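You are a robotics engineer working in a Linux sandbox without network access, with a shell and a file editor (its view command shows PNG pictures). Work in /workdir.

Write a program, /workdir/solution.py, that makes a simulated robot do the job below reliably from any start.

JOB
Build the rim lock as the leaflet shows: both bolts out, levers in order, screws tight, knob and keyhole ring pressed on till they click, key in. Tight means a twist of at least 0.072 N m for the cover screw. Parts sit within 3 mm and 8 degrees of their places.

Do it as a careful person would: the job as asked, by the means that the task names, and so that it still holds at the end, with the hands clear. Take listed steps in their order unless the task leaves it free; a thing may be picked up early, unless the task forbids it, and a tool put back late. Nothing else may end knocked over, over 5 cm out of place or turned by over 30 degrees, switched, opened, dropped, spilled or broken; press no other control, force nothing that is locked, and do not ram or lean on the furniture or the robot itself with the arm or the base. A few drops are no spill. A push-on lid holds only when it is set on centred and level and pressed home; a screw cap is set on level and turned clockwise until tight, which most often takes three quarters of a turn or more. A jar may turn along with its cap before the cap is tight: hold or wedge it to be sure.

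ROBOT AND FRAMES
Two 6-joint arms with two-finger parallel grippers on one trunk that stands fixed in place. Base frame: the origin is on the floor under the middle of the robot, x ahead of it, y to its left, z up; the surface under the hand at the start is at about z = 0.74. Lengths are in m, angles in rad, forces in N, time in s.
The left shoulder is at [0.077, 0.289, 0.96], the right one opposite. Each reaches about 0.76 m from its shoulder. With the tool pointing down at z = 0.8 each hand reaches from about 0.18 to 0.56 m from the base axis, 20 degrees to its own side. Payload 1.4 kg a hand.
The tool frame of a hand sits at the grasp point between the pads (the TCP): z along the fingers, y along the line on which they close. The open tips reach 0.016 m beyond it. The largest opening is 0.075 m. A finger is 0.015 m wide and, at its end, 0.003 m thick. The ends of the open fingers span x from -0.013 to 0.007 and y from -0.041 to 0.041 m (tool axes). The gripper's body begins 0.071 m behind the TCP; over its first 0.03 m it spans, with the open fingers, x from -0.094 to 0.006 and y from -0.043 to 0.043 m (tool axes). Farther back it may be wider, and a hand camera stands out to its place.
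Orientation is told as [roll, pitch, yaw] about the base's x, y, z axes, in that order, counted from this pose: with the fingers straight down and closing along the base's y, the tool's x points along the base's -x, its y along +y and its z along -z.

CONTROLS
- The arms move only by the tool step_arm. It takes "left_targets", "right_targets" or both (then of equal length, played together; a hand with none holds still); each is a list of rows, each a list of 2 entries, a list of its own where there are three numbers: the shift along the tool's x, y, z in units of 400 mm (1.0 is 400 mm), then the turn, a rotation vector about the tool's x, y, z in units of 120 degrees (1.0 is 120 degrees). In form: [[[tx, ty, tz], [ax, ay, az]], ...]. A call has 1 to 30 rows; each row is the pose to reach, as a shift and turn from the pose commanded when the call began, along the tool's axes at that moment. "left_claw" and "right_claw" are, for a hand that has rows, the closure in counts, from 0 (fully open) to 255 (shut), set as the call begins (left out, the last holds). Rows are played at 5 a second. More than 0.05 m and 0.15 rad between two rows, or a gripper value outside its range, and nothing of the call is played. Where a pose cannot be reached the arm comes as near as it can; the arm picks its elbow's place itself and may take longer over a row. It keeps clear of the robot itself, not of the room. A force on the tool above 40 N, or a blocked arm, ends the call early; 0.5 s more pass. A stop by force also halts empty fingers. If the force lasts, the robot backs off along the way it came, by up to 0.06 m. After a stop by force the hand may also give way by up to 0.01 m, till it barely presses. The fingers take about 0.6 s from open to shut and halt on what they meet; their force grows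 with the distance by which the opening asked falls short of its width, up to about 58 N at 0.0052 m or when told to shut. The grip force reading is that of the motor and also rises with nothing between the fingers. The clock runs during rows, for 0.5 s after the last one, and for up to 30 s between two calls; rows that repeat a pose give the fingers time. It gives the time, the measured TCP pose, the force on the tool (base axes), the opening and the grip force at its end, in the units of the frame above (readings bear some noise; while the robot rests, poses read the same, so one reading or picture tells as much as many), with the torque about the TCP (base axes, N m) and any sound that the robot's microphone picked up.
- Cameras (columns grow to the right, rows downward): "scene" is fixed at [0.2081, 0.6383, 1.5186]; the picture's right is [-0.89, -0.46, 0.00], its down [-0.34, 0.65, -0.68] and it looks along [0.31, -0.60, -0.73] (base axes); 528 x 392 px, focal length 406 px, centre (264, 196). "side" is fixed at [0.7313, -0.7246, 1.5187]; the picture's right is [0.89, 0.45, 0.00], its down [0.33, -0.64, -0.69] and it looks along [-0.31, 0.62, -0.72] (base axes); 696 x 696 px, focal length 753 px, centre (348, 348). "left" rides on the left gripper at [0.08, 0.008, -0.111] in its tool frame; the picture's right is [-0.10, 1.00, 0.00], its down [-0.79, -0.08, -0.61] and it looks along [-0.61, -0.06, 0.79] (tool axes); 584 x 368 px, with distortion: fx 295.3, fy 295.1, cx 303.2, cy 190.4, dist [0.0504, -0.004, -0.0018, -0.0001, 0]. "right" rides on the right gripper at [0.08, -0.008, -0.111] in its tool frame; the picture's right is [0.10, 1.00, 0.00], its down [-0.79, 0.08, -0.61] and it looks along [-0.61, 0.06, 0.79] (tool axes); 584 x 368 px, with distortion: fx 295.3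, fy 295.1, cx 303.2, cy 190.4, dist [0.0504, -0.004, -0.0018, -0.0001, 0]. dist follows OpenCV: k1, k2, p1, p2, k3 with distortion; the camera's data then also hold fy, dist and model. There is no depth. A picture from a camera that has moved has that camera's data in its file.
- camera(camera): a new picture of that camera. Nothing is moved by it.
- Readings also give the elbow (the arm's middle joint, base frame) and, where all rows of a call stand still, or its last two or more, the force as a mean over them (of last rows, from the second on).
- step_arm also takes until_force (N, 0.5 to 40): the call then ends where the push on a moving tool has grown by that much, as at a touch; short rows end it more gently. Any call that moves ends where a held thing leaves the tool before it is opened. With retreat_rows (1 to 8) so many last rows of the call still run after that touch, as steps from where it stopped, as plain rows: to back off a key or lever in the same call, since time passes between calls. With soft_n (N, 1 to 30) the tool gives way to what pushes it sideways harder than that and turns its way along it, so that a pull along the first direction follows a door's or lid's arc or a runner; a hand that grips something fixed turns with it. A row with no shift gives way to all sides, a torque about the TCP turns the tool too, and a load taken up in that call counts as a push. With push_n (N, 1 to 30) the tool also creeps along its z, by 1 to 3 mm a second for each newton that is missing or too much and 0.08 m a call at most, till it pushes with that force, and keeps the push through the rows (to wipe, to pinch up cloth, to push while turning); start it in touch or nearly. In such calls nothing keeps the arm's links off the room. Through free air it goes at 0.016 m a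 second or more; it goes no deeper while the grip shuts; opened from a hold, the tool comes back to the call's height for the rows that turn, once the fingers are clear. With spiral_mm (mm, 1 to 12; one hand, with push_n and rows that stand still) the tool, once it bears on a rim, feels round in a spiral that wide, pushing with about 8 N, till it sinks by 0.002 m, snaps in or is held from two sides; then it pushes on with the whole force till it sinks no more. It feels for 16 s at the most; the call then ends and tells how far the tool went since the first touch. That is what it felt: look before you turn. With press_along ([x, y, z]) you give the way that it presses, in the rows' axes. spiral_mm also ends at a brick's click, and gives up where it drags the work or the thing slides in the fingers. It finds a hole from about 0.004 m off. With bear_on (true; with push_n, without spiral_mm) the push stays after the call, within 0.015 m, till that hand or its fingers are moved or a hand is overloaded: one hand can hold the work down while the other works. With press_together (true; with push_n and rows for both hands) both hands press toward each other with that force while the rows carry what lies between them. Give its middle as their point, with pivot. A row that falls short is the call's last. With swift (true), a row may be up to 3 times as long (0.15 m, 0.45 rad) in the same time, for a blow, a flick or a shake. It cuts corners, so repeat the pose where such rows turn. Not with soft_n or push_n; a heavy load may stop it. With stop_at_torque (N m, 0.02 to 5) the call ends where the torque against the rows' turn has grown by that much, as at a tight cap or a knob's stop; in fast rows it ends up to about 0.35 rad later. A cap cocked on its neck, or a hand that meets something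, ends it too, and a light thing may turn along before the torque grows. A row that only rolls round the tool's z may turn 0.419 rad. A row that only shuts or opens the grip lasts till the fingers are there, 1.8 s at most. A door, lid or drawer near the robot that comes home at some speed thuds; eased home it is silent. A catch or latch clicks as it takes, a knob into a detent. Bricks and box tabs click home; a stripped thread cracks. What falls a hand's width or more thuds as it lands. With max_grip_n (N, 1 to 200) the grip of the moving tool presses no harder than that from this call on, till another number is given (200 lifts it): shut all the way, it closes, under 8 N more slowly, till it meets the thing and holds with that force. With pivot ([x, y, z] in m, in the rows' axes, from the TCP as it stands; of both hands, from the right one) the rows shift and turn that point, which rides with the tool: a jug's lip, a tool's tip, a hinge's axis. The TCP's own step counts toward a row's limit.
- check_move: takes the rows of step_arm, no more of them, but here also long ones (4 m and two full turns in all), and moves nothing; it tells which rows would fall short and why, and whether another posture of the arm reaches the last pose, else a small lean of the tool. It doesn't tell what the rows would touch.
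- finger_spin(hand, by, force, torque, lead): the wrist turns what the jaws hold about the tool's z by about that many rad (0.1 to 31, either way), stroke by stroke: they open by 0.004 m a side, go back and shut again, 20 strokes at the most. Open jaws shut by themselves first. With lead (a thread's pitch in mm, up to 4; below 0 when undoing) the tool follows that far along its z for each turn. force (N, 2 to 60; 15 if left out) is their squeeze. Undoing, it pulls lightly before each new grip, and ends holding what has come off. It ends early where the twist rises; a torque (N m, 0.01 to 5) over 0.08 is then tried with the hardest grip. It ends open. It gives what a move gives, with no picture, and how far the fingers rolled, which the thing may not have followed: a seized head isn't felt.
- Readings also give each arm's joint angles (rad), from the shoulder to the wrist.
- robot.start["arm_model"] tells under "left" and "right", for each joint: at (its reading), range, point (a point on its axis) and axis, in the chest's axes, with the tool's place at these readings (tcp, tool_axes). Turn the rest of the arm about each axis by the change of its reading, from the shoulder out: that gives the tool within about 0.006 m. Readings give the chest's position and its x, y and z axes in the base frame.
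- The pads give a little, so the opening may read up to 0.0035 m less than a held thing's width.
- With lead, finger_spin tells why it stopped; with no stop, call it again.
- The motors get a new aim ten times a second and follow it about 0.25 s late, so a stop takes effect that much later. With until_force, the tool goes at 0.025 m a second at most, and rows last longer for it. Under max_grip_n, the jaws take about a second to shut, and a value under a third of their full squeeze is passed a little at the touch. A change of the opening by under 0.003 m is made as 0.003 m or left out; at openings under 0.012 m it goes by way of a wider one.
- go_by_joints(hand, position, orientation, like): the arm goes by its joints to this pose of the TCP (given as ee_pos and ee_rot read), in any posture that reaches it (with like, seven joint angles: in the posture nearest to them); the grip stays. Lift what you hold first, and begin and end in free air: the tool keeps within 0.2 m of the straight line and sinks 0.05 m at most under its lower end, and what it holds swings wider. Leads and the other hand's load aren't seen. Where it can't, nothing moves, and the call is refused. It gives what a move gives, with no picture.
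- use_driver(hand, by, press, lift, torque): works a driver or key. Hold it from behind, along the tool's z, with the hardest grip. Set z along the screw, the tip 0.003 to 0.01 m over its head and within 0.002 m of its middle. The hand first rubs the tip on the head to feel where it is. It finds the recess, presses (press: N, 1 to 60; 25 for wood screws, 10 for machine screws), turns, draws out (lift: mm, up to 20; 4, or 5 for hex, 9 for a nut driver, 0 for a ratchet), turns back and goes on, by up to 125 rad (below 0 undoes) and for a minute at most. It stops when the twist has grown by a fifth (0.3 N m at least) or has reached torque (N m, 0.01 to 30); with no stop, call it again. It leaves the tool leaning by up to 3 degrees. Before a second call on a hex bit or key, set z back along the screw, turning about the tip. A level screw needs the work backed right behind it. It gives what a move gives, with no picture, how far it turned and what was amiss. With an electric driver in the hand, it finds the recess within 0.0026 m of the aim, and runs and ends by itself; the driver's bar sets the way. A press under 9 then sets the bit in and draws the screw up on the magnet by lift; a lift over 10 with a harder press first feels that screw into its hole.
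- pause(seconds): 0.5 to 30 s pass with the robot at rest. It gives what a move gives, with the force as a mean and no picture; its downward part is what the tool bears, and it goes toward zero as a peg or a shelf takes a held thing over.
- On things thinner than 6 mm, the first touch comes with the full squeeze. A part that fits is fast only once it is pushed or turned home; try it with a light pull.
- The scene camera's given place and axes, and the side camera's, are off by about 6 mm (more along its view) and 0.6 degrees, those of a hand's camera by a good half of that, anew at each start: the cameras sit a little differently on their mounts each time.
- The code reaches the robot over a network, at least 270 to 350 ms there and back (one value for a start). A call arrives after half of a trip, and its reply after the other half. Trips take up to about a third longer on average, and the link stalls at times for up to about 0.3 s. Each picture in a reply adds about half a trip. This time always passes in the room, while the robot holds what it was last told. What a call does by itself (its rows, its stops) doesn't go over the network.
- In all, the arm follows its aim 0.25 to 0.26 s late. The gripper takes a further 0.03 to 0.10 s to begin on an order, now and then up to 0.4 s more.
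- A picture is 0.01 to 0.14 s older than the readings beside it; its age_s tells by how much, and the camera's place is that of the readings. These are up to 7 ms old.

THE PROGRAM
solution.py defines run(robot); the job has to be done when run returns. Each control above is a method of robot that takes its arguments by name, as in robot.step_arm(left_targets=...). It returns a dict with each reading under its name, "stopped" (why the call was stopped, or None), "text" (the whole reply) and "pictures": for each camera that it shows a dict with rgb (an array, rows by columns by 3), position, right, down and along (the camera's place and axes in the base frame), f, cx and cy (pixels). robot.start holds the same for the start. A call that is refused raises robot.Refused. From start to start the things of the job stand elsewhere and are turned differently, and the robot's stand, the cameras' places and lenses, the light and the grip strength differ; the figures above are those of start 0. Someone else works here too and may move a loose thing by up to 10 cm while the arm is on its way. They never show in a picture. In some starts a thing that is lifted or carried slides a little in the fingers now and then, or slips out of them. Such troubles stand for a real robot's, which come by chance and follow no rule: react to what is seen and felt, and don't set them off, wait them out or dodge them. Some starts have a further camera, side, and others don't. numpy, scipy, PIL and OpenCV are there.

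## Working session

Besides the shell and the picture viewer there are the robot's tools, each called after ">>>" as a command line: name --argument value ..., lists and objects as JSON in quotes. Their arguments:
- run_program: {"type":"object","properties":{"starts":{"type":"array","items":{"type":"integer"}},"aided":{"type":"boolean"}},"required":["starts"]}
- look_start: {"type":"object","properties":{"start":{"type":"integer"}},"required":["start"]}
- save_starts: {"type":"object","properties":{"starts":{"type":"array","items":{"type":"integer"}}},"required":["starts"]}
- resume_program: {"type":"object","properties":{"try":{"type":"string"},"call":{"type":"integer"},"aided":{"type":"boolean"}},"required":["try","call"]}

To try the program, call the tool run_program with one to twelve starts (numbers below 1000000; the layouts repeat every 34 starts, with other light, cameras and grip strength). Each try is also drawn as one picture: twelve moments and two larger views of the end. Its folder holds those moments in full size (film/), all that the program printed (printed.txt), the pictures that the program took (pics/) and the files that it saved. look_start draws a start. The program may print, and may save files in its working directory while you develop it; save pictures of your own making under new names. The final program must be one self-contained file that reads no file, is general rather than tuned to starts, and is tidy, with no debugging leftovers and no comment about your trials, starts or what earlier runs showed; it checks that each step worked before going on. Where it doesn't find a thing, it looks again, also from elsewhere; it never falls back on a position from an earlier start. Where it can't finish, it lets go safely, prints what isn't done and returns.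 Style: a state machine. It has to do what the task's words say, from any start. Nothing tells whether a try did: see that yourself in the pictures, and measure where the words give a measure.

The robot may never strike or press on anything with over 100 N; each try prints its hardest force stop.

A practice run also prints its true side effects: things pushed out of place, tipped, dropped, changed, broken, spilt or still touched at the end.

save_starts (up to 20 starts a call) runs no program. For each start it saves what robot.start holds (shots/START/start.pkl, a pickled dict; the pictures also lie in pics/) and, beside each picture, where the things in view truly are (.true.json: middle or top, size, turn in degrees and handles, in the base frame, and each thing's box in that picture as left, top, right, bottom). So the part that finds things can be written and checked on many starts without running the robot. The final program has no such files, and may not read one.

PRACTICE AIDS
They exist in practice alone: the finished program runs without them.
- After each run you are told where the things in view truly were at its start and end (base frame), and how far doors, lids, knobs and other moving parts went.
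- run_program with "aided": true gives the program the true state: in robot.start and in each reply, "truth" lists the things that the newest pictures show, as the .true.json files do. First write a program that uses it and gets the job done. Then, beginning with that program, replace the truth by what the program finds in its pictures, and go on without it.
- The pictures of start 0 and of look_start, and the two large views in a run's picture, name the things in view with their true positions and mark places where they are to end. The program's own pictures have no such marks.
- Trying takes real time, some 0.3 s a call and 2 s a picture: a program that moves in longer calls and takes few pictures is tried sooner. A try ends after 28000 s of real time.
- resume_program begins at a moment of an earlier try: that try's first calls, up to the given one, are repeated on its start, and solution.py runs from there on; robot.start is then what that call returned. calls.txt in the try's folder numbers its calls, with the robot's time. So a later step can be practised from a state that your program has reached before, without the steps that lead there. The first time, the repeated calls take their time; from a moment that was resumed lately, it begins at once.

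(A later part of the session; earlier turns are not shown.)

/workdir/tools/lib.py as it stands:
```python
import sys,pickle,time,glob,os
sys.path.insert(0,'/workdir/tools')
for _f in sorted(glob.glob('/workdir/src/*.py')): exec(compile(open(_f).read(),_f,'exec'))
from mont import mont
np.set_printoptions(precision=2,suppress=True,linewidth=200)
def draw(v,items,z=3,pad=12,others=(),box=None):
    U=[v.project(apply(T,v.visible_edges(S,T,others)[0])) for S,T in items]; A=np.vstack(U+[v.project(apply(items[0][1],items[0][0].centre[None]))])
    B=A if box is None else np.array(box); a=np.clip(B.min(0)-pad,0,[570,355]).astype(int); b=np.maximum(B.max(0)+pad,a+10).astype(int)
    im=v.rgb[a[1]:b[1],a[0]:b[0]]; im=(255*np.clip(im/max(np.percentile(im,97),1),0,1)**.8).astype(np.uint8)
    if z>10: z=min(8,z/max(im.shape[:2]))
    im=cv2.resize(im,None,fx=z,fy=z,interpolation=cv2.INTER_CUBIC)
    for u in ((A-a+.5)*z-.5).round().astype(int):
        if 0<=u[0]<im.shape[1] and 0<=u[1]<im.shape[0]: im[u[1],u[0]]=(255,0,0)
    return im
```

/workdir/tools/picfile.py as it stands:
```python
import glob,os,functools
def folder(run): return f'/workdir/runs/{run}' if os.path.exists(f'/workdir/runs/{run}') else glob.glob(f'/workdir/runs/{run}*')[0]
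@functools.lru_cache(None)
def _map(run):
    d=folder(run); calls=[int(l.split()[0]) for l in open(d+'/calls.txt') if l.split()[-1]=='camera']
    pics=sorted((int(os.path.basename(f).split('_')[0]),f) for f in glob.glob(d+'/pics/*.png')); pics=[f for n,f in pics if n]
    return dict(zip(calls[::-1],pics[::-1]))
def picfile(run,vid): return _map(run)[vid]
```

```bash
cd /workdir && ls runs/036_start102 && wc -l runs/036_start*/log.txt && grep -v "^track\|^hop\|^sink" runs/036_start102/log.txt | cut -c1-170 | head -150
```

```text
calls.txt
clutter.pkl
events.pkl
film
film.png
log.txt
pics
printed.txt
snap
solution.py
  1212 runs/036_start102/log.txt
    23 runs/036_start103/log.txt
  1025 runs/036_start104/log.txt
   836 runs/036_start105/log.txt
    21 runs/036_start106/log.txt
    34 runs/036_start107/log.txt
    37 runs/036_start108/log.txt
   737 runs/036_start109/log.txt
   681 runs/036_start110/log.txt
    34 runs/036_start111/log.txt
    32 runs/036_start112/log.txt
  1067 runs/036_start113/log.txt
  5739 total
   0    0.0 == survey None (real 0 s, cpu 2 s)
   3    6.4     travel right 6.4 s [0.4 -0.4 -1.6][0.0 0.1 0.1] droop 
   6   11.1     travel left 4.7 s [0.6 -0.4 0.1][-0.1 0.1 -0.2] droop 
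   9   17.4     travel right 4.3 s [-0.5 -0.5 -0.5][-0.3 0.2 -0.2] droop 
  12   25.1     travel right 6.2 s [0.2 -1.3 2.4][0.2 0.2 -0.6] droop 
  15   29.4     travel right 3.0 s [-0.2 2.7 -0.4][0.1 0.1 0.2] droop 
  18   33.9     travel right 3.1 s [-1.3 -0.7 0.2][0.1 -0.3 -0.3] droop 
  21   39.6     travel right 4.2 s [0.9 0.0 -3.6][0.2 0.3 0.0] droop 
  26   60.3     travel right 19.4 s [0.1 2.2 0.2][-0.2 0.1 0.4] droop 
  29   65.4     travel right 3.8 s [-0.6 -1.8 -3.4][0.0 0.2 -0.2] droop 
  32   70.1     travel right 3.4 s [0.8 -1.5 1.6][-0.0 0.1 -0.1] droop 
  35   74.5     travel right 3.1 s [1.2 -1.2 3.1][-0.0 -0.2 -0.1] droop 
  38   83.0     travel right 7.2 s [1.4 0.3 0.3][0.0 -0.3 0.1] droop 
  41   90.0     travel left 5.0 s [-0.6 1.2 0.0][0.1 -0.0 0.4] droop 
  44   97.5     travel left 6.2 s [-2.2 1.0 -1.1][-0.4 0.3 0.4] droop 
  47  102.3     travel left 3.5 s [-0.6 -0.2 1.0][-0.3 -0.1 0.2] droop 
  50  107.6     travel left 4.0 s [-1.6 -0.2 1.7][0.3 -0.1 0.2] droop 
  54  117.7     travel left 8.8 s [-0.6 2.4 0.6][0.4 -0.0 0.0] droop 
  57  123.8     travel left 4.8 s [0.0 2.4 -3.4][0.2 0.1 0.0] droop 
  60  127.9     travel left 2.8 s [0.6 -1.2 1.8][0.1 -0.2 -0.1] droop 
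  63  132.2     travel left 2.9 s [-0.2 1.1 3.1][-0.1 -0.1 -0.1] droop 
  67  142.4     travel left 8.8 s [0.9 -1.1 -0.3][-0.2 0.2 0.4] droop 
  70  152.1     travel left 8.4 s [-2.7 -0.7 0.5][0.3 0.3 -0.1] droop 
  71  155.7     travel right 3.6 s [0.6 -0.1 -1.1][-0.1 -0.2 -0.2] droop 
  74  180.8     travel right 23.8 s [-0.9 1.1 0.9][0.1 -0.1 -0.0] droop 
  76  192.2     travel left 11.4 s [1.6 -0.5 3.5][-0.3 -0.0 0.2] droop 
  79  202.2     travel left 8.6 s [-0.4 -1.1 -3.3][0.5 0.1 -0.3] droop 
  82  208.9     travel left 5.4 s [-0.4 0.2 1.4][-0.2 -0.0 -0.1] droop 
  85  216.8     travel left 6.6 s [-0.2 -1.0 -1.8][0.2 -0.2 -0.3] droop 
  88  224.4     travel left 6.2 s [0.8 0.1 1.7][-0.1 0.1 0.1] droop 
  91  233.3     travel left 7.6 s [0.4 -1.7 4.4][0.2 -0.3 -0.3] droop 
  94  243.4     travel left 8.7 s [2.1 -0.6 -0.4][0.0 -0.1 -0.1] droop 
  95  249.9     travel right 6.5 s [1.4 -1.8 2.5][-0.1 -0.1 -0.1] droop 
  98  258.8     travel right 7.6 s [0.2 0.1 3.6][0.2 -0.2 -0.2] droop 
 101  266.6     travel right 6.5 s [1.6 -0.3 -0.3][-0.2 0.0 -0.3] droop 
 104  280.7     travel right 12.8 s [-1.1 0.4 -0.4][-0.1 -0.2 0.2] droop 
 108  294.6     travel right 12.5 s [0.3 -0.2 1.9][0.2 -0.3 -0.2] droop 
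 111  302.7     travel right 6.8 s [-0.3 -1.8 1.6][0.4 0.1 -0.4] droop 
 114  306.7     travel right 2.7 s [-0.4 0.1 -0.4][0.0 0.1 -0.1] droop 
 117  312.7     travel right 4.3 s [-0.8 1.0 0.2][-0.2 0.0 0.4] droop 
 119  314.3    track v[116] CASE score 0.64 moved [0.2 -0.2 0.5][-0.0 0.0 0.0]
 119  314.3    track v[119] CASE score 0.65 moved [0.5 0.0 0.2][-0.0 -0.1 0.0]
 119  314.3 == next_part None (real 1868 s, cpu 245 s)
 119  314.3 == examine deadbolt (real 1868 s, cpu 245 s)
 119  314.3 == choose deadbolt (real 1868 s, cpu 245 s)
 119  314.3    plan right cost 2.5 width 24 at [624.3 -122.4 749.3] tilt 38° direct
 119  314.3 == pick deadbolt (real 1868 s, cpu 245 s)
 120  317.6     opening right 38.0 -> 38.2 tool went [-0.5 -0.3 -0.2]
 122  327.0     travel right 9.4 s [-0.5 1.7 4.4][0.0 -0.6 0.0] droop 
 124  328.5    track v[124] DEADBOLT score 0.73 moved [-1.1 -0.3 -0.2][0.1 0.0 -0.2]
 125  331.4     opening right 32.0 -> 32.0 tool went [-0.5 -0.3 -0.6]
 126  333.7     settled in 1 [-0.1 -2.1 0.6][-0.2 -0.0 -0.1]
 128  335.3    track v[128] DEADBOLT score 0.74 moved [1.1 0.0 -0.2][0.0 0.2 -0.1]
 130  340.4     settled in 2 [-0.7 -0.5 0.3][0.0 -0.0 -0.1]
 131  342.5     landed in 3 [1.3 -0.9 -1.3][0.0 -0.2 -0.0]
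 132  344.7     opening right 0.0 -> 23.4 tool went [-0.3 0.5 -0.0]
 134  346.4    track v[134] DEADBOLT score 0.71 moved [0.3 0.1 0.3][-0.2 -0.1 -0.0]
 137  351.7    track v[137] DEADBOLT score 0.70 moved [0.4 0.2 0.2][-0.1 0.0 0.1]
 137  351.7 == fit deadbolt (real 1902 s, cpu 246 s)
 138  357.3     travel right 5.6 s [2.8 -3.4 2.5][-0.4 -0.6 -0.8] droop [0.5 -1.1 -7.8 -5.0 4.6 0.1]
 140  358.8    track v[140] DEADBOLT score 0.74 moved [0.1 0.6 0.3][0.2 -0.0 0.1]
 140  358.8    track v[140] CASE score 0.62 moved [0.7 0.7 0.8][-0.1 0.0 -0.0]
 141  362.2     settled in 1 [2.0 -1.4 -0.4][-0.2 -0.1 -0.3]
 143  363.8    track v[143] DEADBOLT score 0.70 moved [0.1 0.4 0.3][0.1 -0.3 -0.0]
 143  363.8    track v[143] CASE score 0.58 moved [1.1 -0.0 0.7][-0.1 -0.1 -0.2]
 148  373.6      sink from [-0.2 0.5 21.5] to [-0.7 -0.1 0.1] in 4 True
 148  373.6     FEEL deadbolt True calls 4 [-0.7 -0.1 0.1][-0.2 -0.2 0.1]
 150  377.2     opening right 29.0 -> 29.5 tool went [0.1 0.1 0.3]
 151  379.5 == fasten deadbolt (real 1933 s, cpu 247 s)
 151  379.5 == check deadbolt (real 1933 s, cpu 247 s)
 152  381.6     opening right 75.0 -> 74.9 tool went [0.1 -0.3 1.3]
 153  388.4     travel right 6.8 s [-0.1 -0.4 1.5][0.4 -0.3 -0.3] droop 
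 155  390.0    track v[155] CASE score 0.64 moved [-0.1 0.1 0.3][-0.0 0.1 0.1]
 156  394.5     travel right 4.5 s [-0.5 0.6 -0.5][-0.2 -0.0 0.3] droop 
 158  396.1    track v[158] CASE score 0.64 moved [0.3 -0.1 -0.0][-0.2 0.0 -0.0]
 158  396.1    track v[155, 158] DEADBOLT score 0.79 moved [-0.6 -0.9 0.2][-0.3 1.0 0.1]
 158  396.1    CONVINCING deadbolt score 0.79 agreement 0.94
 158  396.1 == accept deadbolt (real 1947 s, cpu 248 s)
 158  396.1 == next_part deadbolt (real 1947 s, cpu 248 s)
 158  396.1 == examine red lever (real 1947 s, cpu 248 s)
 158  396.1 == choose red lever (real 1947 s, cpu 248 s)
 158  396.1    plan right cost 2.0 width 28 at [499.1 35.4 755.5] tilt 30° direct
 158  396.1 == pick red lever (real 1947 s, cpu 248 s)
 159  399.7     opening right 42.0 -> 42.1 tool went [-0.4 -0.2 -0.1]
 160  404.2     travel right 4.5 s [2.7 -1.7 3.3][0.2 -0.5 -0.1] droop 
 162  405.9    track v[162] LEVER score 0.70 moved [-1.0 1.0 0.0][0.2 0.1 0.1]
 163  408.9     opening right 36.0 -> 36.0 tool went [-0.2 0.0 -0.0]
 164  411.5     settled in 1 [0.9 -0.4 3.2][0.1 -0.1 0.0]
 166  413.0    track v[166] LEVER score 0.68 moved [0.6 0.1 0.2][0.2 0.1 -0.0]
 170  422.4     settled in 4 [0.8 1.3 1.9][0.2 -0.2 -0.1]
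 172  425.9     landed in 6 [2.2 -0.3 -0.1][0.2 0.0 -0.3]
 173  428.0     opening right 0.0 -> 26.6 tool went [0.4 0.3 -0.4]
 175  429.7    track v[175] LEVER score 0.66 moved [-0.5 0.1 0.4][-0.1 0.3 -1.1]
 178  434.9    track v[178] LEVER score 0.63 moved [-0.4 0.0 0.5][-0.1 0.3 -0.9]
 178  434.9 == fit red lever (real 1992 s, cpu 250 s)
 179  440.1     travel right 5.2 s [-1.1 0.1 4.2][-0.2 -0.5 -0.3] droop [0.0 5.1 -9.2 0.1 0.0 1.3]
 181  441.8    track v[181] LEVER score 0.69 moved [-0.4 0.2 0.5][0.0 0.5 -1.1]
 181  441.8    track v[181] CASE score 0.63 moved [0.8 0.1 0.5][-0.2 -0.0 0.0]
 182  445.5     settled in 1 [1.4 -0.1 0.9][-0.1 0.0 0.1]
 184  447.1    track v[184] LEVER score 0.64 moved [-0.5 0.7 0.1][0.1 0.8 -0.9]
 184  447.1    track v[184] CASE score 0.61 moved [0.6 0.2 0.5][-0.1 -0.1 -0.1]
 187  453.3      sink from [0.9 0.1 18.1] to [1.0 -0.1 13.8] in 2 False
 188  455.9       hop [-1.2 0.1 0.0] went [-0.3 0.2 -0.4] at [0.6 0.2 13.4]
 189  458.4       hop [-1.1 -0.2 0.0] went [-3.0 -1.0 -0.7] at [-2.5 -0.9 12.8]
 190  461.0       hop [2.0 0.9 0.0] went [3.6 1.2 -0.3] at [1.3 0.4 12.4]
 191  463.5       hop [-1.8 -0.4 0.0] went [-0.8 0.2 -0.5] at [0.6 0.6 11.8]
 192  466.0       hop [-1.1 -0.8 0.0] went [-1.3 0.5 -0.1] at [-0.5 1.1 11.5]
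 193  468.6       hop [0.0 -1.6 0.0] went [-2.9 -1.2 0.7] at [-3.5 -0.1 12.3]
 194  471.1       hop [2.5 -0.3 0.0] went [4.1 -0.9 -0.3] at [0.6 -1.0 12.0]
 195  473.6       hop [-1.4 0.7 0.0] went [-1.7 -0.5 -0.0] at [-1.3 -1.5 12.1]
 196  476.2       hop [0.8 1.2 0.0] went [1.9 1.9 -0.5] at [0.7 0.5 11.4]
 197  478.7       hop [-1.4 -0.7 0.0] went [-2.5 -0.7 0.7] at [-1.8 -0.2 12.2]
 198  481.2       hop [1.3 -0.0 0.0] went [2.4 0.6 -0.6] at [0.7 0.3 11.5]
 199  483.7       hop [-1.2 -0.6 0.0] went [-2.3 -0.7 0.2] at [-1.7 -0.4 11.8]
 200  486.3       hop [1.2 0.1 0.0] went [2.0 0.1 0.0] at [0.3 -0.3 11.8]
 201  488.8       hop [-0.8 0.0 0.0] went [-1.1 -0.2 -0.3] at [-0.8 -0.5 11.5]
 202  491.4       hop [0.0 1.0 0.0] went [0.6 0.2 0.1] at [-0.3 -0.4 11.7]
 203  493.9       hop [-0.7 1.1 0.0] went [0.2 1.0 -1.3] at [-0.0 0.6 10.3]
 204  496.4       hop [0.0 -2.4 0.0] went [-1.4 -1.3 1.1] at [-1.3 -0.7 11.5]
 205  498.9       hop [1.3 -1.1 0.0] went [1.2 -0.9 0.1] at [-0.1 -1.6 11.6]
 206  501.4       hop [-1.2 2.2 0.0] went [-1.3 0.2 -0.4] at [-1.6 -1.4 11.2]
 207  503.9       hop [0.1 2.4 0.0] went [0.5 2.3 -2.2] at [-1.0 0.9 9.0]
 209  506.9      sink from [-1.0 0.9 9.0] to [-0.8 1.1 0.2] in 2 True
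 209  506.9     FEEL red lever True calls 24 [-0.8 1.1 0.2][0.1 0.1 0.3]
 211  510.5     opening right 36.0 -> 35.6 tool went [-0.0 -0.0 -0.0]
 212  512.9 == fasten red lever (real 2127 s, cpu 251 s)
 212  512.9 == check red lever (real 2127 s, cpu 251 s)
 213  514.9     opening right 75.0 -> 74.5 tool went [1.6 0.0 2.0]
 214  521.3     travel right 6.4 s [0.8 0.1 1.7][0.4 -0.3 -0.5] droop 
 216  522.9    track v[216] CASE score 0.64 moved [-0.3 0.2 0.5][-0.0 0.1 0.0]
 217  527.4     travel right 4.5 s [-1.2 0.7 -0.2][-0.3 0.0 0.0] droop 
 219  529.0    track v[219] CASE score 0.64 moved [0.5 -0.4 0.2][-0.0 -0.0 -0.1]
 219  529.0    track v[216, 219] LEVER score 0.66 moved [-1.0 -0.5 0.2][0.7 -0.2 0.8]
 219  529.0    CONVINCING red lever score 0.66 agreement 0.61
 219  529.0 == accept red lever (real 2143 s, cpu 252 s)
 219  529.0 == next_part red lever (real 2143 s, cpu 252 s)
 219  529.0 == examine yellow lever (real 2143 s, cpu 252 s)
 219  529.0 == choose yellow lever (real 2143 s, cpu 252 s)
 219  529.0    plan right cost 1.1 width 28 at [325.1 43.7 755.5] tilt 0° direct
 219  529.0 == pick yellow lever (real 2143 s, cpu 252 s)
 220  532.6     opening right 42.0 -> 41.8 tool went [-0.1 0.3 0.3]
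 221  537.2     travel right 4.6 s [1.8 -0.7 2.9][0.1 -0.3 0.2] droop 
 223  538.7    track v[223] LEVER score 0.59 moved [0.4 0.2 0.8][0.4 -0.0 0.1]
 224  541.5     opening right 36.0 -> 35.6 tool went [-0.2 -0.2 -1.2]
 225  543.8     settled in 1 [1.3 -0.6 1.8][-0.1 -0.2 0.1]
 227  545.3    track v[227] LEVER score 0.61 moved [0.6 -0.2 0.4][0.2 0.0 -0.1]
 231  555.2 SETBACK pick yellow lever Setback('something is in the way of the right hand')
 231  555.2 == recover yellow lever (real 2165 s, cpu 253 s)
 233  558.4     opening right 39.6 -> 39.6 tool went [0.2 -0.1 0.0]
 234  560.3 == find yellow lever (real 2169 s, cpu 253 s)
```

```bash
cd /workdir && for s in 102 104 105 109 110 113; do echo "--- $s"; grep "FEEL\|SETBACK\| plan " runs/036_start$s/log.txt | awk '{$2="";print}' | sed 's/Setback//; s/  */ /g' | cut -c1-110 | grep -v " plan " ; done
```

```text
--- 102
148 FEEL deadbolt True calls 4 [-0.7 -0.1 0.1][-0.2 -0.2 0.1]
209 FEEL red lever True calls 24 [-0.8 1.1 0.2][0.1 0.1 0.3]
231 SETBACK pick yellow lever ('something is in the way of the right hand')
280 FEEL yellow lever True calls 4 [0.4 0.3 0.9][-0.2 -0.1 0.1]
345 FEEL green lever False calls 24 [0.0 -0.5 2.8][0.1 0.6 0.1]
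376 FEEL green lever False calls 24 [-0.4 -0.8 2.6][0.1 -0.2 0.3]
406 FEEL green lever False calls 23 [-0.7 -1.2 2.6][-0.0 -0.8 0.1]
407 SETBACK fit green lever ('the green lever would not go in')
451 FEEL green lever True calls 3 [-0.0 0.8 -0.6][0.2 -0.1 0.2]
491 FEEL blue lever True calls 3 [0.8 0.1 -0.1][0.1 0.2 0.0]
548 FEEL white lever False calls 22 [-1.5 -2.2 1.8][-0.3 -0.1 0.1]
578 FEEL white lever False calls 22 [1.6 2.3 2.9][-0.2 -0.2 -0.3]
608 FEEL white lever False calls 22 [-0.4 -1.8 1.9][-0.6 0.1 -0.1]
609 SETBACK fit white lever ('the white lever would not go in')
654 FEEL white lever True calls 3 [0.6 -0.4 -0.5][-0.3 0.4 -0.1]
712 FEEL latch True calls 19 [-0.4 -1.1 1.2][-0.2 -0.4 -0.0]
754 FEEL follower True calls 6 [0.4 -0.8 -0.6][0.5 0.7 0.2]
801 FEEL spring True calls 7 [-0.8 -0.9 -1.2][-0.3 -0.0 0.2]
846 FEEL cover True calls 7 [0.5 -0.0 0.6][-0.5 0.3 0.2]
910 FEEL first screw False calls 22 [-1.1 -2.0 3.6][-0.7 -0.0 1.4]
939 FEEL first screw False calls 22 [-1.6 -0.5 4.3][-0.3 0.1 0.7]
967 FEEL first screw True calls 21 [-4.2 4.3 -1.3][-0.1 0.6 0.1]
1128 FEEL second screw True calls 2 [-0.6 -0.7 -2.2][-0.5 -0.4 0.0]
1150 SETBACK screw_down second screw ('the second screw is not in its hole')
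1230 FEEL second screw True calls 5 [-0.7 1.1 -1.5][0.1 0.2 -0.2]
1398 FEEL spindle False calls 22 [0.2 -1.0 33.5][-0.7 -0.5 0.9]
1430 FEEL spindle False calls 25 [-1.9 0.9 33.2][-0.5 -0.8 -0.2]
1460 FEEL spindle False calls 23 [-0.3 -1.3 33.8][-0.7 -1.0 0.4]
1461 SETBACK fit spindle ('the spindle would not go in')
1488 SETBACK pick spindle ('something is in the way of the right hand')
--- 104
9 SETBACK survey None ('the right hand fell short of a pose')
142 SETBACK set_down deadbolt ('stopped in row 11 (right hand): the held thing left the tool; the commanded po
226 FEEL deadbolt True calls 10 [0.5 -0.1 -0.1][0.1 -0.4 0.1]
273 FEEL red lever True calls 10 [-0.5 -0.3 0.1][-0.3 -0.1 0.0]
313 FEEL yellow lever True calls 4 [0.0 0.2 0.7][0.0 0.1 0.0]
356 FEEL green lever True calls 3 [-0.2 0.4 -0.3][-0.1 -0.1 -0.1]
401 FEEL blue lever True calls 5 [0.3 -0.9 1.2][-0.4 0.0 0.2]
444 FEEL white lever True calls 4 [0.5 0.6 0.9][0.0 0.1 -0.2]
473 SETBACK pick latch ('stopped in row 5 (right hand): the held thing left the tool; the commanded pose is no
523 FEEL latch True calls 6 [1.2 1.3 -0.4][0.2 -0.4 -0.0]
568 FEEL follower True calls 9 [0.9 0.0 -0.4][0.2 -0.2 0.1]
633 FEEL spring False calls 24 [-0.2 0.3 4.8][-0.7 -0.6 0.0]
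663 FEEL spring False calls 23 [0.7 -5.2 17.3][0.6 1.4 -2.4]
670 SETBACK fit spring ('something is in the way of the right hand')
696 SETBACK pick spring ('the fingers missed the spring')
768 FEEL spring False calls 26 [0.5 -0.3 3.6][0.8 -1.8 -1.6]
798 FEEL spring False calls 23 [-1.2 -1.5 12.5][-0.6 -1.3 0.6]
827 FEEL spring False calls 22 [0.6 1.5 10.8][-0.5 -2.5 0.9]
828 SETBACK fit spring ('the spring would not go in')
851 SETBACK pick spring ('the fingers missed the spring')
903 FEEL spring True calls 4 [1.0 -0.1 -1.1][-1.7 -0.3 -0.3]
941 FEEL cover True calls 2 [0.8 -0.6 -0.2][0.1 -0.1 0.0]
975 SETBACK pick first screw ('the fingers missed the first screw')
1028 FEEL first screw True calls 4 [-1.4 -0.3 -0.6][-0.6 -0.1 -0.2]
1184 SETBACK pick second screw ('the second screw is not where it was')
1216 SETBACK pick second screw ('the second screw is not where it was')
1260 SETBACK fit second screw ('something is in the way of the right hand')
1288 SETBACK pick second screw ('the fingers missed the second screw')
1314 SETBACK pick second screw ('something is in the way of the right hand')
1335 SETBACK pick second screw ('the second screw is not where it was')
--- 105
148 FEEL deadbolt True calls 4 [-0.5 -0.1 -0.4][-0.4 0.2 0.1]
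193 FEEL red lever True calls 5 [0.3 -0.2 -0.4][-0.3 -0.4 -0.2]
233 FEEL yellow lever True calls 4 [0.4 0.4 0.0][0.5 -0.2 0.2]
299 FEEL green lever False calls 25 [0.4 -0.0 2.4][-0.6 -0.4 -0.5]
332 FEEL green lever False calls 26 [0.3 0.3 6.3][-1.2 -0.2 -0.4]
363 FEEL green lever False calls 24 [-0.7 2.4 9.3][-0.9 -0.5 -0.1]
364 SETBACK fit green lever ('the green lever would not go in')
411 FEEL green lever True calls 9 [-0.3 -0.3 -0.2][-0.4 0.0 -0.1]
437 SETBACK pick blue lever ('something is in the way of the right hand')
474 SETBACK pick blue lever ('the fingers missed the blue lever')
542 FEEL blue lever False calls 26 [-0.4 -0.3 4.6][-0.7 -0.1 0.3]
575 FEEL blue lever False calls 26 [-1.3 2.5 5.5][-0.3 0.3 -0.2]
608 FEEL blue lever False calls 25 [0.9 -0.1 4.8][-0.5 -0.3 0.0]
609 SETBACK fit blue lever ('the blue lever would not go in')
673 FEEL blue lever False calls 26 [1.6 -3.6 6.5][-0.2 -0.2 0.0]
685 FEEL blue lever True calls 5 [-0.8 0.4 -0.0][-0.8 -0.6 -0.0]
745 FEEL white lever False calls 22 [-1.5 1.1 2.4][-0.2 0.1 0.2]
774 FEEL white lever False calls 22 [1.1 1.8 2.3][-0.3 -0.2 -0.2]
803 FEEL white lever False calls 22 [-0.2 -1.0 2.5][-0.8 0.2 -0.1]
804 SETBACK fit white lever ('the white lever would not go in')
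847 FEEL white lever True calls 3 [0.7 0.1 0.5][0.9 0.5 0.1]
889 FEEL latch True calls 5 [0.5 -0.1 0.2][-0.3 0.0 0.3]
903 SETBACK pick follower ('the follower is not where it was')
938 SETBACK pick follower ('the follower is not in the fingers as it should be')
963 SETBACK pick follower ('the follower is not where it was')
997 SETBACK pick follower ('the fingers missed the follower')
1019 SETBACK pick follower ('the follower is not where it was')
1052 SETBACK pick follower ('the fingers missed the follower')
--- 109
150 FEEL deadbolt True calls 11 [0.3 1.0 -0.1][-0.3 -0.2 0.0]
177 SETBACK pick red lever ('stopped in row 6 (right hand): the held thing left the tool; the commanded pose i
248 FEEL red lever False calls 23 [-3.9 2.7 14.4][-0.1 0.4 0.3]
269 FEEL red lever True calls 14 [0.6 0.3 0.9][-0.9 0.2 -0.4]
316 FEEL yellow lever True calls 10 [0.3 -0.2 1.3][0.6 0.4 0.4]
385 FEEL green lever False calls 28 [-1.0 -1.4 1.5][-0.9 -0.3 0.3]
414 FEEL green lever True calls 21 [-0.0 -0.0 1.3][-0.4 0.0 0.2]
458 FEEL blue lever True calls 5 [-0.1 -0.0 -0.4][0.1 0.2 -0.1]
495 FEEL white lever True calls 2 [0.7 -0.5 -0.2][0.2 -0.2 0.1]
538 FEEL latch True calls 5 [-0.2 0.6 -1.9][-0.4 0.0 0.0]
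589 FEEL follower True calls 13 [0.3 1.6 -0.1][-0.2 -0.4 0.2]
749 SETBACK choose spring ('no hand can get at the spring')
849 SETBACK pick spring ('the spring is not where it was')
875 SETBACK pick spring ('the spring is not where it was')
1036 SETBACK pick spring ('the fingers missed the spring')
1064 SETBACK pick spring ('something is in the way of the right hand')
1099 SETBACK pick spring ('something is in the way of the right hand')
--- 110
150 FEEL deadbolt True calls 11 [0.3 -1.5 -0.3][-0.3 -0.1 0.5]
197 FEEL red lever True calls 11 [1.1 -1.0 0.8][-0.2 -0.0 0.3]
259 FEEL yellow lever False calls 27 [0.2 0.3 2.5][-0.4 -0.2 -0.1]
291 FEEL yellow lever False calls 25 [0.2 -0.4 2.5][-0.3 -0.0 -0.3]
323 FEEL yellow lever False calls 25 [-0.4 0.3 2.9][-1.1 -0.8 -0.0]
324 SETBACK fit yellow lever ('the yellow lever would not go in')
372 FEEL yellow lever True calls 7 [0.7 -0.3 0.2][0.3 0.1 -0.2]
448 FEEL green lever True calls 5 [0.3 0.1 -0.7][0.1 -0.3 -0.2]
461 SETBACK check green lever ('the green lever is not seen in its place')
603 SETBACK find green lever ('the green lever was not found')
655 FEEL blue lever True calls 7 [-0.1 0.3 1.1][0.3 0.0 0.4]
665 SETBACK check blue lever ('the blue lever is not seen in its place')
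809 SETBACK pick blue lever ('the blue lever is not where it was')
834 SETBACK pick blue lever ('the blue lever is not where it was')
974 SETBACK pick blue lever ('the blue lever is not where it was')
997 SETBACK pick blue lever ('the blue lever is not where it was')
1150 SETBACK pick blue lever ('the blue lever is not where it was')
--- 113
144 FEEL deadbolt True calls 7 [0.1 -0.3 -0.6][-0.5 0.1 -0.1]
210 FEEL red lever False calls 27 [0.2 -1.2 8.4][-0.1 -0.1 -0.0]
241 FEEL red lever False calls 23 [-1.5 -0.6 13.8][-0.4 -0.7 -0.1]
272 FEEL red lever False calls 23 [-1.9 0.3 13.3][-0.4 -0.7 -0.3]
273 SETBACK fit red lever ('the red lever would not go in')
296 SETBACK pick red lever ('the red lever is not where it was')
344 FEEL red lever True calls 4 [0.4 -0.3 -0.3][-0.1 -0.0 0.0]
360 SETBACK pick yellow lever ('the yellow lever is not where it was')
550 FEEL yellow lever False calls 24 [-0.7 0.4 2.6][0.1 -0.3 0.2]
581 FEEL yellow lever False calls 24 [0.8 -0.2 2.3][-0.2 0.5 0.1]
612 FEEL yellow lever False calls 24 [-0.6 1.0 2.7][-0.4 0.1 -0.2]
613 SETBACK fit yellow lever ('the yellow lever would not go in')
658 FEEL yellow lever True calls 4 [0.6 0.3 0.2][-0.4 -0.3 0.1]
734 FEEL green lever True calls 4 [-0.2 -0.5 -1.0][0.1 0.3 -0.1]
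777 FEEL blue lever True calls 4 [0.2 0.4 1.2][0.1 0.3 -0.0]
819 FEEL white lever True calls 7 [0.7 0.8 0.9][-0.0 -0.1 0.0]
866 FEEL latch True calls 9 [-0.0 0.3 0.4][-0.4 -0.0 0.4]
904 FEEL follower True calls 3 [0.6 -0.8 -1.8][-0.1 -0.3 -0.2]
964 FEEL spring False calls 22 [-1.1 0.4 6.8][6.9 -0.3 -3.5]
997 FEEL spring False calls 26 [-0.4 -0.0 2.3][0.3 -0.7 -0.0]
1028 FEEL spring False calls 24 [-0.3 0.3 5.5][0.0 -0.1 -0.7]
1029 SETBACK fit spring ('the spring would not go in')
1070 FEEL spring True calls 6 [0.4 2.2 -1.1][5.2 -0.6 1.0]
1129 FEEL cover True calls 20 [-0.4 -0.3 0.9][0.7 -1.7 0.3]
1180 FEEL first screw True calls 4 [-1.0 0.7 -0.9][0.5 -0.1 0.1]
1189 SETBACK screw_down first screw ('the first screw is not in its hole')
1223 SETBACK pick first screw ('something is in the way of the left hand')
1260 SETBACK pick first screw ('the fingers missed the first screw')
1298 SETBACK pick first screw ('the fingers missed the first screw')
1335 SETBACK pick first screw ('the fingers missed the first screw')
1376 SETBACK pick first screw ('the fingers missed the first screw')
```

```bash
cd /workdir && cat tools/ev.py | head -60; awk '$1>=296 && $1<=352' runs/036_start102/log.txt | cut -c1-130;  awk '$1>=430 && $1<=460' runs/036_start102/log.txt | cut -c1-130
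```

```text
from lib import *
from picfile import picfile
def folder(run): return f'/workdir/runs/{run}' if os.path.exists(f'/workdir/runs/{run}') else glob.glob(f'/workdir/runs/{run}*')[0]
class Lazy(View):
    def __init__(s,r,run):
        s.file=picfile(r['origin'] or run,r['vid']); s._rgb=None; View.__init__(s,r['picture'],r['camera'])
        s.side,s.opening,s.mount,s.reading,s.vid=r['side'],r['opening'],r['mount'],r['reading'],r['vid']; s.shapes=hand_shapes(s.opening); s.hand=[(a,inv(s.mount)@w) for a,w in s.shapes]; s.tool=s.camera@inv(s.mount)
    @property
    def rgb(s):
        if s._rgb is None: s._rgb=cv2.imread(s.file)[:,:,::-1].copy()
        return s._rgb
    @rgb.setter
    def rgb(s,v): pass
def events(run,more=None):
    f=open(folder(run)+'/events.pkl','rb'); V={}; F=[]
    while True:
        try: e=pickle.load(f)
        except Exception: break
        if e[0]=='view': V[e[1]['vid']]=Lazy(e[1],run)
        elif e[0]=='fit':
            _,kind,ids,sh,others,guess,found,score,call=e; G=globals(); o=R(); o.kind,o.views,o.name,o.shape,o.guess,o.found,o.score,o.call=kind,[V[i] for i in ids],sh,G.get(sh),guess,found,score,call
            o.others=[(G[s],w) for s,w in others if s]; F.append(o)
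        elif more is not None: more.append((e,dict(V)))
    return V,F
class R: pass
def show(run,picks,size=520,cols=3,guess=False):
    """picks: list of 'vid' or 'vid:SHAPE' (crop round that shape); all fits of the view are drawn"""
    V,F=events(run); ims=[]; labels=[]
    for p in picks:
        vid,*rest=str(p).split(':'); v=V[int(vid)]; fs=[f for f in F if v.vid in [u.vid for u in f.views]]
        items=[(f.shape,f.guess if guess else f.found) for f in fs]; box=None; pad=12
        if rest and rest[0]=='all': box=[(0,0),(583,367)]
        elif rest and rest[0][0].isdigit(): b=list(map(int,rest[0].split(','))); box=[b[:2],b[2:]]; pad=0
        elif rest:
            f=next(f for f in fs if f.name==rest[0]); box=v.project(apply(f.found,f.shape.skin)); box=np.clip(box,0,[583,367]); pad=22
        U=[(w:=next(u for u in f.views if u.vid==v.vid)).project(apply(T,w.visible_edges(f.shape,T,f.others)[0])) for f,(S,T) in zip(fs,items)]
        B=np.vstack(U) if box is None else np.array(box); 
        if not len(B): B=np.array([(0,0),(583,367)])
        a=np.clip(B.min(0)-pad,0,[570,355]).astype(int); b=np.maximum(B.max(0)+pad,a+10).astype(int)
        im=v.rgb[a[1]:b[1],a[0]:b[0]]; im=(255*np.clip(im/max(np.percentile(im,97),1),0,1)**.7).astype(np.uint8); z=size/max(im.shape[:2])
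        im=cv2.resize(im,None,fx=z,fy=z,interpolation=cv2.INTER_CUBIC)
        for A,c in zip(U,[(255,0,0),(0,255,0),(0,255,255),(255,0,255),(255,255,0)]*3):
            for u in ((A-a+.5)*z-.5).round().astype(int):
                if 0<=u[0]<im.shape[1] and 0<=u[1]<im.shape[0]: im[u[1],u[0]]=c
        ims.append(im); labels.append('v%s '%vid+' '.join('%s %.2f'%(f.name[:5],f.score) for f in fs))
    mont(ims,cols,labels=labels)
if __name__=='__main__':
    a=sys.argv[2:]; kw={k:int(v) for k,v in (x.split('=') for x in a if '=' in x)}
    show(sys.argv[1],[x for x in a if '=' not in x],**kw)
 297  719.4    track v[297] LEVER score 0.61 moved [-0.3 -0.6 -0.2][0.1 -0.0 0.1]
 298  722.4     opening left 36.0 -> 36.0 tool went [-0.4 -0.8 -1.8]
 299  725.8     settled in 1 [0.1 0.4 3.4][-0.2 0.0 -0.2]
 301  727.5    track v[301] LEVER score 0.64 moved [0.1 -0.5 -0.3][0.1 -0.0 0.1]
 305  736.9     settled in 4 [1.1 -0.6 2.4][-0.1 -0.4 -0.1]
 307  740.3     landed in 6 [1.1 -0.9 -1.9][-0.2 -0.3 -0.1]
 308  742.3     opening left 0.0 -> 26.6 tool went [0.7 -0.4 0.3]
 310  744.0    track v[310] LEVER score 0.61 moved [-0.3 -0.2 -0.0][0.3 -0.1 -0.8]
 313  749.3    track v[313] LEVER score 0.59 moved [-0.3 -0.2 -0.0][0.3 -0.1 -1.0]
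 313  749.3 == fit green lever (real 2373 s, cpu 264 s)
 314  753.6     travel left 4.3 s [-0.3 1.0 2.0][-0.3 -0.0 -0.3] droop [0.0 0.0 -5.6 0.0 0.0 0.0]
 316  755.3    track v[316] LEVER score 0.60 moved [-0.2 -0.2 0.1][0.4 -0.3 -0.7]
 316  755.3    track v[316] CASE score 0.52 moved [0.7 0.3 -0.0][0.1 -0.2 0.4]
 318  761.3     settled in 2 [-0.9 0.5 -0.5][0.0 -0.0 0.0]
 320  762.8    track v[320] LEVER score 0.63 moved [-0.2 -0.2 0.1][0.3 -0.2 -0.8]
 320  762.8    track v[320] CASE score 0.52 moved [-0.6 -0.7 0.1][0.0 -0.1 0.1]
 323  769.2      sink from [1.9 0.1 12.7] to [0.5 -0.5 8.7] in 2 False
 324  771.8       hop [-0.7 0.8 0.0] went [-0.9 1.0 -4.1] at [-0.3 0.5 4.5]
 326  774.6      sink from [-0.3 0.5 4.5] to [0.3 -0.3 3.0] in 2 False
 327  777.1       hop [-0.8 0.8 0.0] went [0.1 0.3 -0.5] at [0.5 -0.0 2.6]
 328  779.7       hop [-1.2 0.3 0.0] went [-0.2 -0.2 0.3] at [0.3 -0.2 3.1]
 329  782.3       hop [-1.0 0.7 0.0] went [-0.8 -0.0 -0.0] at [-0.5 -0.2 3.1]
 330  784.9       hop [0.3 1.2 0.0] went [-0.3 0.4 0.1] at [-0.8 0.2 3.2]
 331  787.4       hop [0.8 1.1 0.0] went [0.0 0.3 0.1] at [-0.9 0.4 3.5]
 332  789.9       hop [1.2 0.8 0.0] went [0.3 0.2 -0.2] at [-0.6 0.7 3.1]
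 333  792.5       hop [1.1 0.6 0.0] went [1.1 0.1 0.1] at [0.4 0.7 3.5]
 334  794.9       hop [-0.9 -2.2 0.0] went [-0.6 0.4 -0.2] at [-0.2 1.2 3.1]
 335  797.5       hop [-0.3 -2.5 0.0] went [0.7 -1.1 -0.0] at [0.6 0.1 3.0]
 336  800.0       hop [-1.1 -1.6 0.0] went [-0.6 -0.7 0.2] at [0.1 -0.6 3.1]
 337  802.6       hop [-0.9 -0.9 0.0] went [-0.5 -0.5 0.4] at [-0.4 -1.1 3.4]
 338  805.1       hop [2.0 1.5 0.0] went [0.2 0.1 -0.5] at [-0.2 -1.0 2.8]
 339  807.5       hop [1.9 1.5 0.0] went [0.6 1.3 0.3] at [0.2 0.3 3.1]
 340  810.1       hop [1.5 0.2 0.0] went [-0.3 -0.4 0.0] at [-0.2 -0.1 3.1]
 341  812.6       hop [2.0 0.6 0.0] went [1.0 1.0 0.1] at [0.8 0.9 3.3]
 342  815.0       hop [1.0 -1.4 0.0] went [-0.1 -0.1 -0.0] at [0.5 0.9 3.1]
 343  817.6       hop [1.2 -1.6 0.0] went [0.5 -0.6 -0.2] at [1.1 0.4 2.7]
 344  820.1       hop [-2.3 -0.9 0.0] went [-0.4 -0.2 0.2] at [0.8 0.1 3.0]
 345  822.7       hop [-2.4 -0.8 0.0] went [-0.8 -0.6 -0.2] at [0.0 -0.5 2.8]
 345  822.7     FEEL green lever False calls 24 [0.0 -0.5 2.8][0.1 0.6 0.1]
 348  826.3    track v[348] LEVER score 0.59 moved [-0.1 -0.1 -0.0][0.5 -0.3 -0.3]
 348  826.3    track v[348] CASE score 0.52 moved [-0.1 -0.5 0.4][0.1 -0.1 0.1]
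 349  829.8     settled in 1 [-0.8 -0.6 2.4][0.0 -0.0 -0.0]
 351  831.6    track v[351] LEVER score 0.60 moved [-0.1 -0.1 -0.0][0.5 -0.4 -0.4]
 351  831.6    track v[351] CASE score 0.51 moved [-0.5 -1.0 0.3][0.0 -0.1 0.1]
 433 1017.3     settled in 4 [-0.2 -0.6 -1.2][0.1 0.1 -0.1]
 435 1020.4     landed in 6 [0.4 -0.4 1.1][0.2 -0.0 -0.2]
 436 1022.4     opening right 0.0 -> 26.6 tool went [0.2 -0.1 0.0]
 438 1023.9    track v[438] LEVER score 0.57 moved [-0.2 0.2 -0.4][0.4 0.2 -0.2]
 441 1028.9    track v[441] LEVER score 0.57 moved [-0.1 0.2 -0.4][0.2 0.1 -0.3]
 441 1028.9 == fit green lever (real 3085 s, cpu 270 s)
 442 1032.8     travel right 3.9 s [1.7 -0.4 2.1][0.3 -0.5 -0.0] droop [2.9 0.0 -4.7 5.1 0.0 -2.4]
 444 1034.3    track v[444] LEVER score 0.61 moved [0.0 -0.1 -0.1][0.5 0.1 -0.1]
 444 1034.3    track v[444] CASE score 0.62 moved [0.6 1.3 0.4][-0.1 -0.1 0.2]
 445 1037.3     settled in 1 [0.5 -0.6 1.6][0.3 0.0 -0.3]
 447 1038.8    track v[447] LEVER score 0.61 moved [0.0 -0.0 -0.1][0.5 -0.1 -0.1]
 447 1038.8    track v[447] CASE score 0.61 moved [1.1 -0.3 0.6][-0.1 -0.1 -0.1]
 451 1046.2      sink from [-0.6 1.0 13.4] to [-0.0 0.8 -0.6] in 3 True
 451 1046.2     FEEL green lever True calls 3 [-0.0 0.8 -0.6][0.2 -0.1 0.2]
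 453 1049.8     opening right 39.0 -> 38.9 tool went [0.3 0.2 0.4]
 454 1051.8 == fasten green lever (real 3126 s, cpu 271 s)
 454 1051.8 == check green lever (real 3126 s, cpu 271 s)
 455 1054.0     opening right 75.0 -> 74.9 tool went [0.2 0.2 1.7]
 456 1059.5     travel right 5.5 s [-0.4 -1.2 -2.7][-0.0 0.2 -0.2] droop 
 458 1061.0    track v[458] CASE score 0.64 moved [-0.3 0.2 0.4][0.0 0.1 0.0]
 459 1065.3     travel right 4.3 s [-0.3 1.5 -0.6][-0.4 0.1 0.4] droop 
```

```bash
cd /workdir && cat src/c_shapes.py
```

```text
# ---------------------------------------------------------------- the things on the bench
# The case's frame has its origin on the table, x toward the bolts and y toward the keyhole.

PIVOT, HUB, KEYHOLE, RING_SEAT = (-18, 12), (-44, -18), (8, 33), (8, 37)
SCREW_HOLES, DOWELS = ((-60, 30), (58, 43)), ((-26, 46), (-66, -46))
LATCH_LINE, FLOOR, RIM, LID = -38, 12, 31, 34
WIDEST = 75.0
LEAFLET_FOOT, LEAFLET_SLOPE, LEAFLET_TOP = 560, 0.55, 270    # it leans back, and stands no nearer than that
# Sections through a finger, in the tool's frame: z, x from, x to, y from, y to.
FINGER = np.array([(16, -5.2, 5.7, 0, 2.7), (-11.4, -29.6, 6.1, 0, 7.3), (-50, -63.5, 6.8, 3, 22.8),
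                   (-65, -63.5, 8, 3, 24)])


def case_shape():
    wall = (arc(73, 54, 2, 0, 90) + arc(-73, 54, 2, 90, 180) + arc(-73, -54, 2, 180, 270) + arc(73, -54, 2, 270, 360)
            + [(75, -48.9), (71, -48.9), (71, -52), (-71, -52), (-71, 52), (71, 52), (71, 24.9), (75, 24.9)])
    solids = [Prism(rect(-100, 100, -75, 75, 5), 0, 8), box(-89, -77, -20, 20, 8, 16),
              Prism(rect(-75, 75, -56, 56, 2), 8, FLOOR), Prism(wall, FLOOR, RIM), box(71, 75, -27.1, -0.9, FLOOR, RIM),
              post(*PIVOT, 2.7, FLOOR, 30.5, chamfer=0.6), post(-35.6, -48, 2, FLOOR, 26),
              post(*KEYHOLE, 6, FLOOR, 17, bore=3.9), post(*HUB, 12, FLOOR, 16, bore=10)]
    solids += [post(*xy, 5.9, FLOOR, RIM, bore=2.7) for xy in SCREW_HOLES]
    solids += [post(*xy, 2.4, FLOOR, 35.2, chamfer=0.6) for xy in DOWELS]
    for s in (1, -1):
        solids += [box(x, x + 24, *sorted((s * 57.4, s * 70.2)), 8, 16) for x in (-64, 40)]
        solids += [box(26, 50, *sorted((LATCH_LINE + s * 6.8, LATCH_LINE + s * 10)), FLOOR, 19.5),
                   box(20, 26, *sorted((LATCH_LINE + s * 5.4, LATCH_LINE + s * 10)), FLOOR, 27)]
    return Shape(*solids)


def cover_shape():
    keyhole = arc(*KEYHOLE, 3.95, 127, 413) + [(10.4, 45.6), (5.6, 45.6)]
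    holes = [arc(*xy, 3.1) for xy in SCREW_HOLES + DOWELS] + [keyhole, arc(*HUB, 6.25)]
    return Shape(Prism(rect(-75, 75, -56, 56, 2), 0, 3, holes), post(*HUB, 11.9, 3, 14.5, bore=6.25),
                 Prism(arc(*RING_SEAT, 11.9), 3, 7.2, [keyhole]))


def lever_shape():
    outline = (arc(0, 0, 9.5, 98, 262) + [(32.5, -14)] + arc(61, -11, 3, 270, 360) + arc(61, 11, 3, 0, 90)
               + [(33.5, 14), (30, 10.2), (26.5, 9.2), (23, 10.2), (20.3, 12.3)])
    return Shape(Prism(outline, 0, 3, [arc(0, 0, 3.35), rect(34.3, 41.8, -5.6, 5.6), rect(48.3, 56, -5.6, 5.6)]))


def key_shape():
    a = np.linspace(0, 2 * np.pi, 76)
    return Shape(post(0, 0, 3, 0, 63), box(-1.5, 1.5, 0, 11, 5.7, 17.7),
                 Wire(np.c_[14.2 * np.sin(a), 0 * a, 73.5 - 9.7 * np.cos(a)], 1.8))


def knob_shape():
    a = np.radians(np.linspace(-90, 90, 25))
    return Shape(post(0, 0, 11.2, 0, 30), Lathe(np.c_[24.4 * np.cos(a), 32.3 + 16 * np.sin(a)]))


def finger_shape(side):
    """One finger with its pad at y = 0."""
    corners = [[(x, side * y, z) for x in (x0, x1) for y in (y0, y1)] for z, x0, x1, y0, y1 in FINGER]
    return Shape(*[Hull(a + b) for a, b in zip(corners, corners[1:])])


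def open_jaws(sign):
    """The outline of the open fingers and of the rails behind them, as the hand's own camera sees it."""
    finger = np.array([(-52.82, 39.7, -38), (-17.71, 37.5, 2.04), (-5.02, 37.5, 16.05), (5.71, 37.5, 16.05),
                       (5.71, 40.17, 16.05), (6.08, 44.77, -11.34), (6.56, 55.82, -39)])
    return Sketch(finger, finger * (1, -1, 1), [(8.21, sign * y, -64.24) for y in (4, 28)],
                  [(0.86, sign * y, -70.49) for y in (-6, -20)])


CASE, COVER, LEVER, KEY, KNOB = case_shape(), cover_shape(), lever_shape(), key_shape(), knob_shape()
RACK = Shape(box(-18, 72, -145, 145, 0, 6), box(14.8, 19.2, -140, 140, 6, 14), box(55, 59.5, -140, 140, 6, 14))
STAND = Shape(box(-60, 20, -22, 22, 0, 18), box(20, 100.5, -22, 22, 0, 11))
DEADBOLT = Shape(Prism(rect(-9.5, 70.5, -10, 10), 0, 3, [arc(0, 0, 3.6, 90, 270) + arc(13.5, 0, 3.6, -90, 90)]),
                 box(70.5, 106.6, -12, 12, 0, 16), box(49.8, 53.8, -2, 2, 3, 19))
LATCH = Shape(box(0, 5.2, -5, 5, 0, 15.5), box(5.2, 110.5, -5, 5, 0, 3.5),
              Prism([(110.5, -10), (132.4, -10), (144.5, 6), (144.5, 10), (110.5, 10)], 0, 16))
FOLLOWER = Shape(post(0, 0, 8.9, 0, 18, bore=7), Prism(arc(0, 0, 8), 0, 18, [rect(-4.5, 4.5, -4.5, 4.5)]),
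                 box(8, 31, -3.5, 3.5, 7, 12))
SPRING = Shape(post(0, 0, 5.6, -13.5, 13.5, bore=3.9))
SCREW = Shape(post(0, 0, 2.45, 0, 14), post(0, 0, 4.4, 14, 17.8, chamfer=0.6))
SPINDLE = Shape(box(-4, 4, -4, 4, 0, 34), post(0, 0, 3.85, 34, 54, chamfer=1))
ROSE = Shape(Lathe([(12.45, 0), (23, 0), (23, 2.2), (20.9, 4.9), (17, 7.2), (12.45, 7.6)]))
RING = Shape(post(0, 0, 16, 0, 9, bore=12.7))
RING.creases[:, 6:] = np.tile(np.sign(RING.creases[:, 2:3] - 4.5) * Z, 2)    # its walls mirror the dark cover
FINGERS = {side: finger_shape(side) for side in (1, -1)}
PALM = Shape(box(-94, 9, -46, 46, -100, -50))
```

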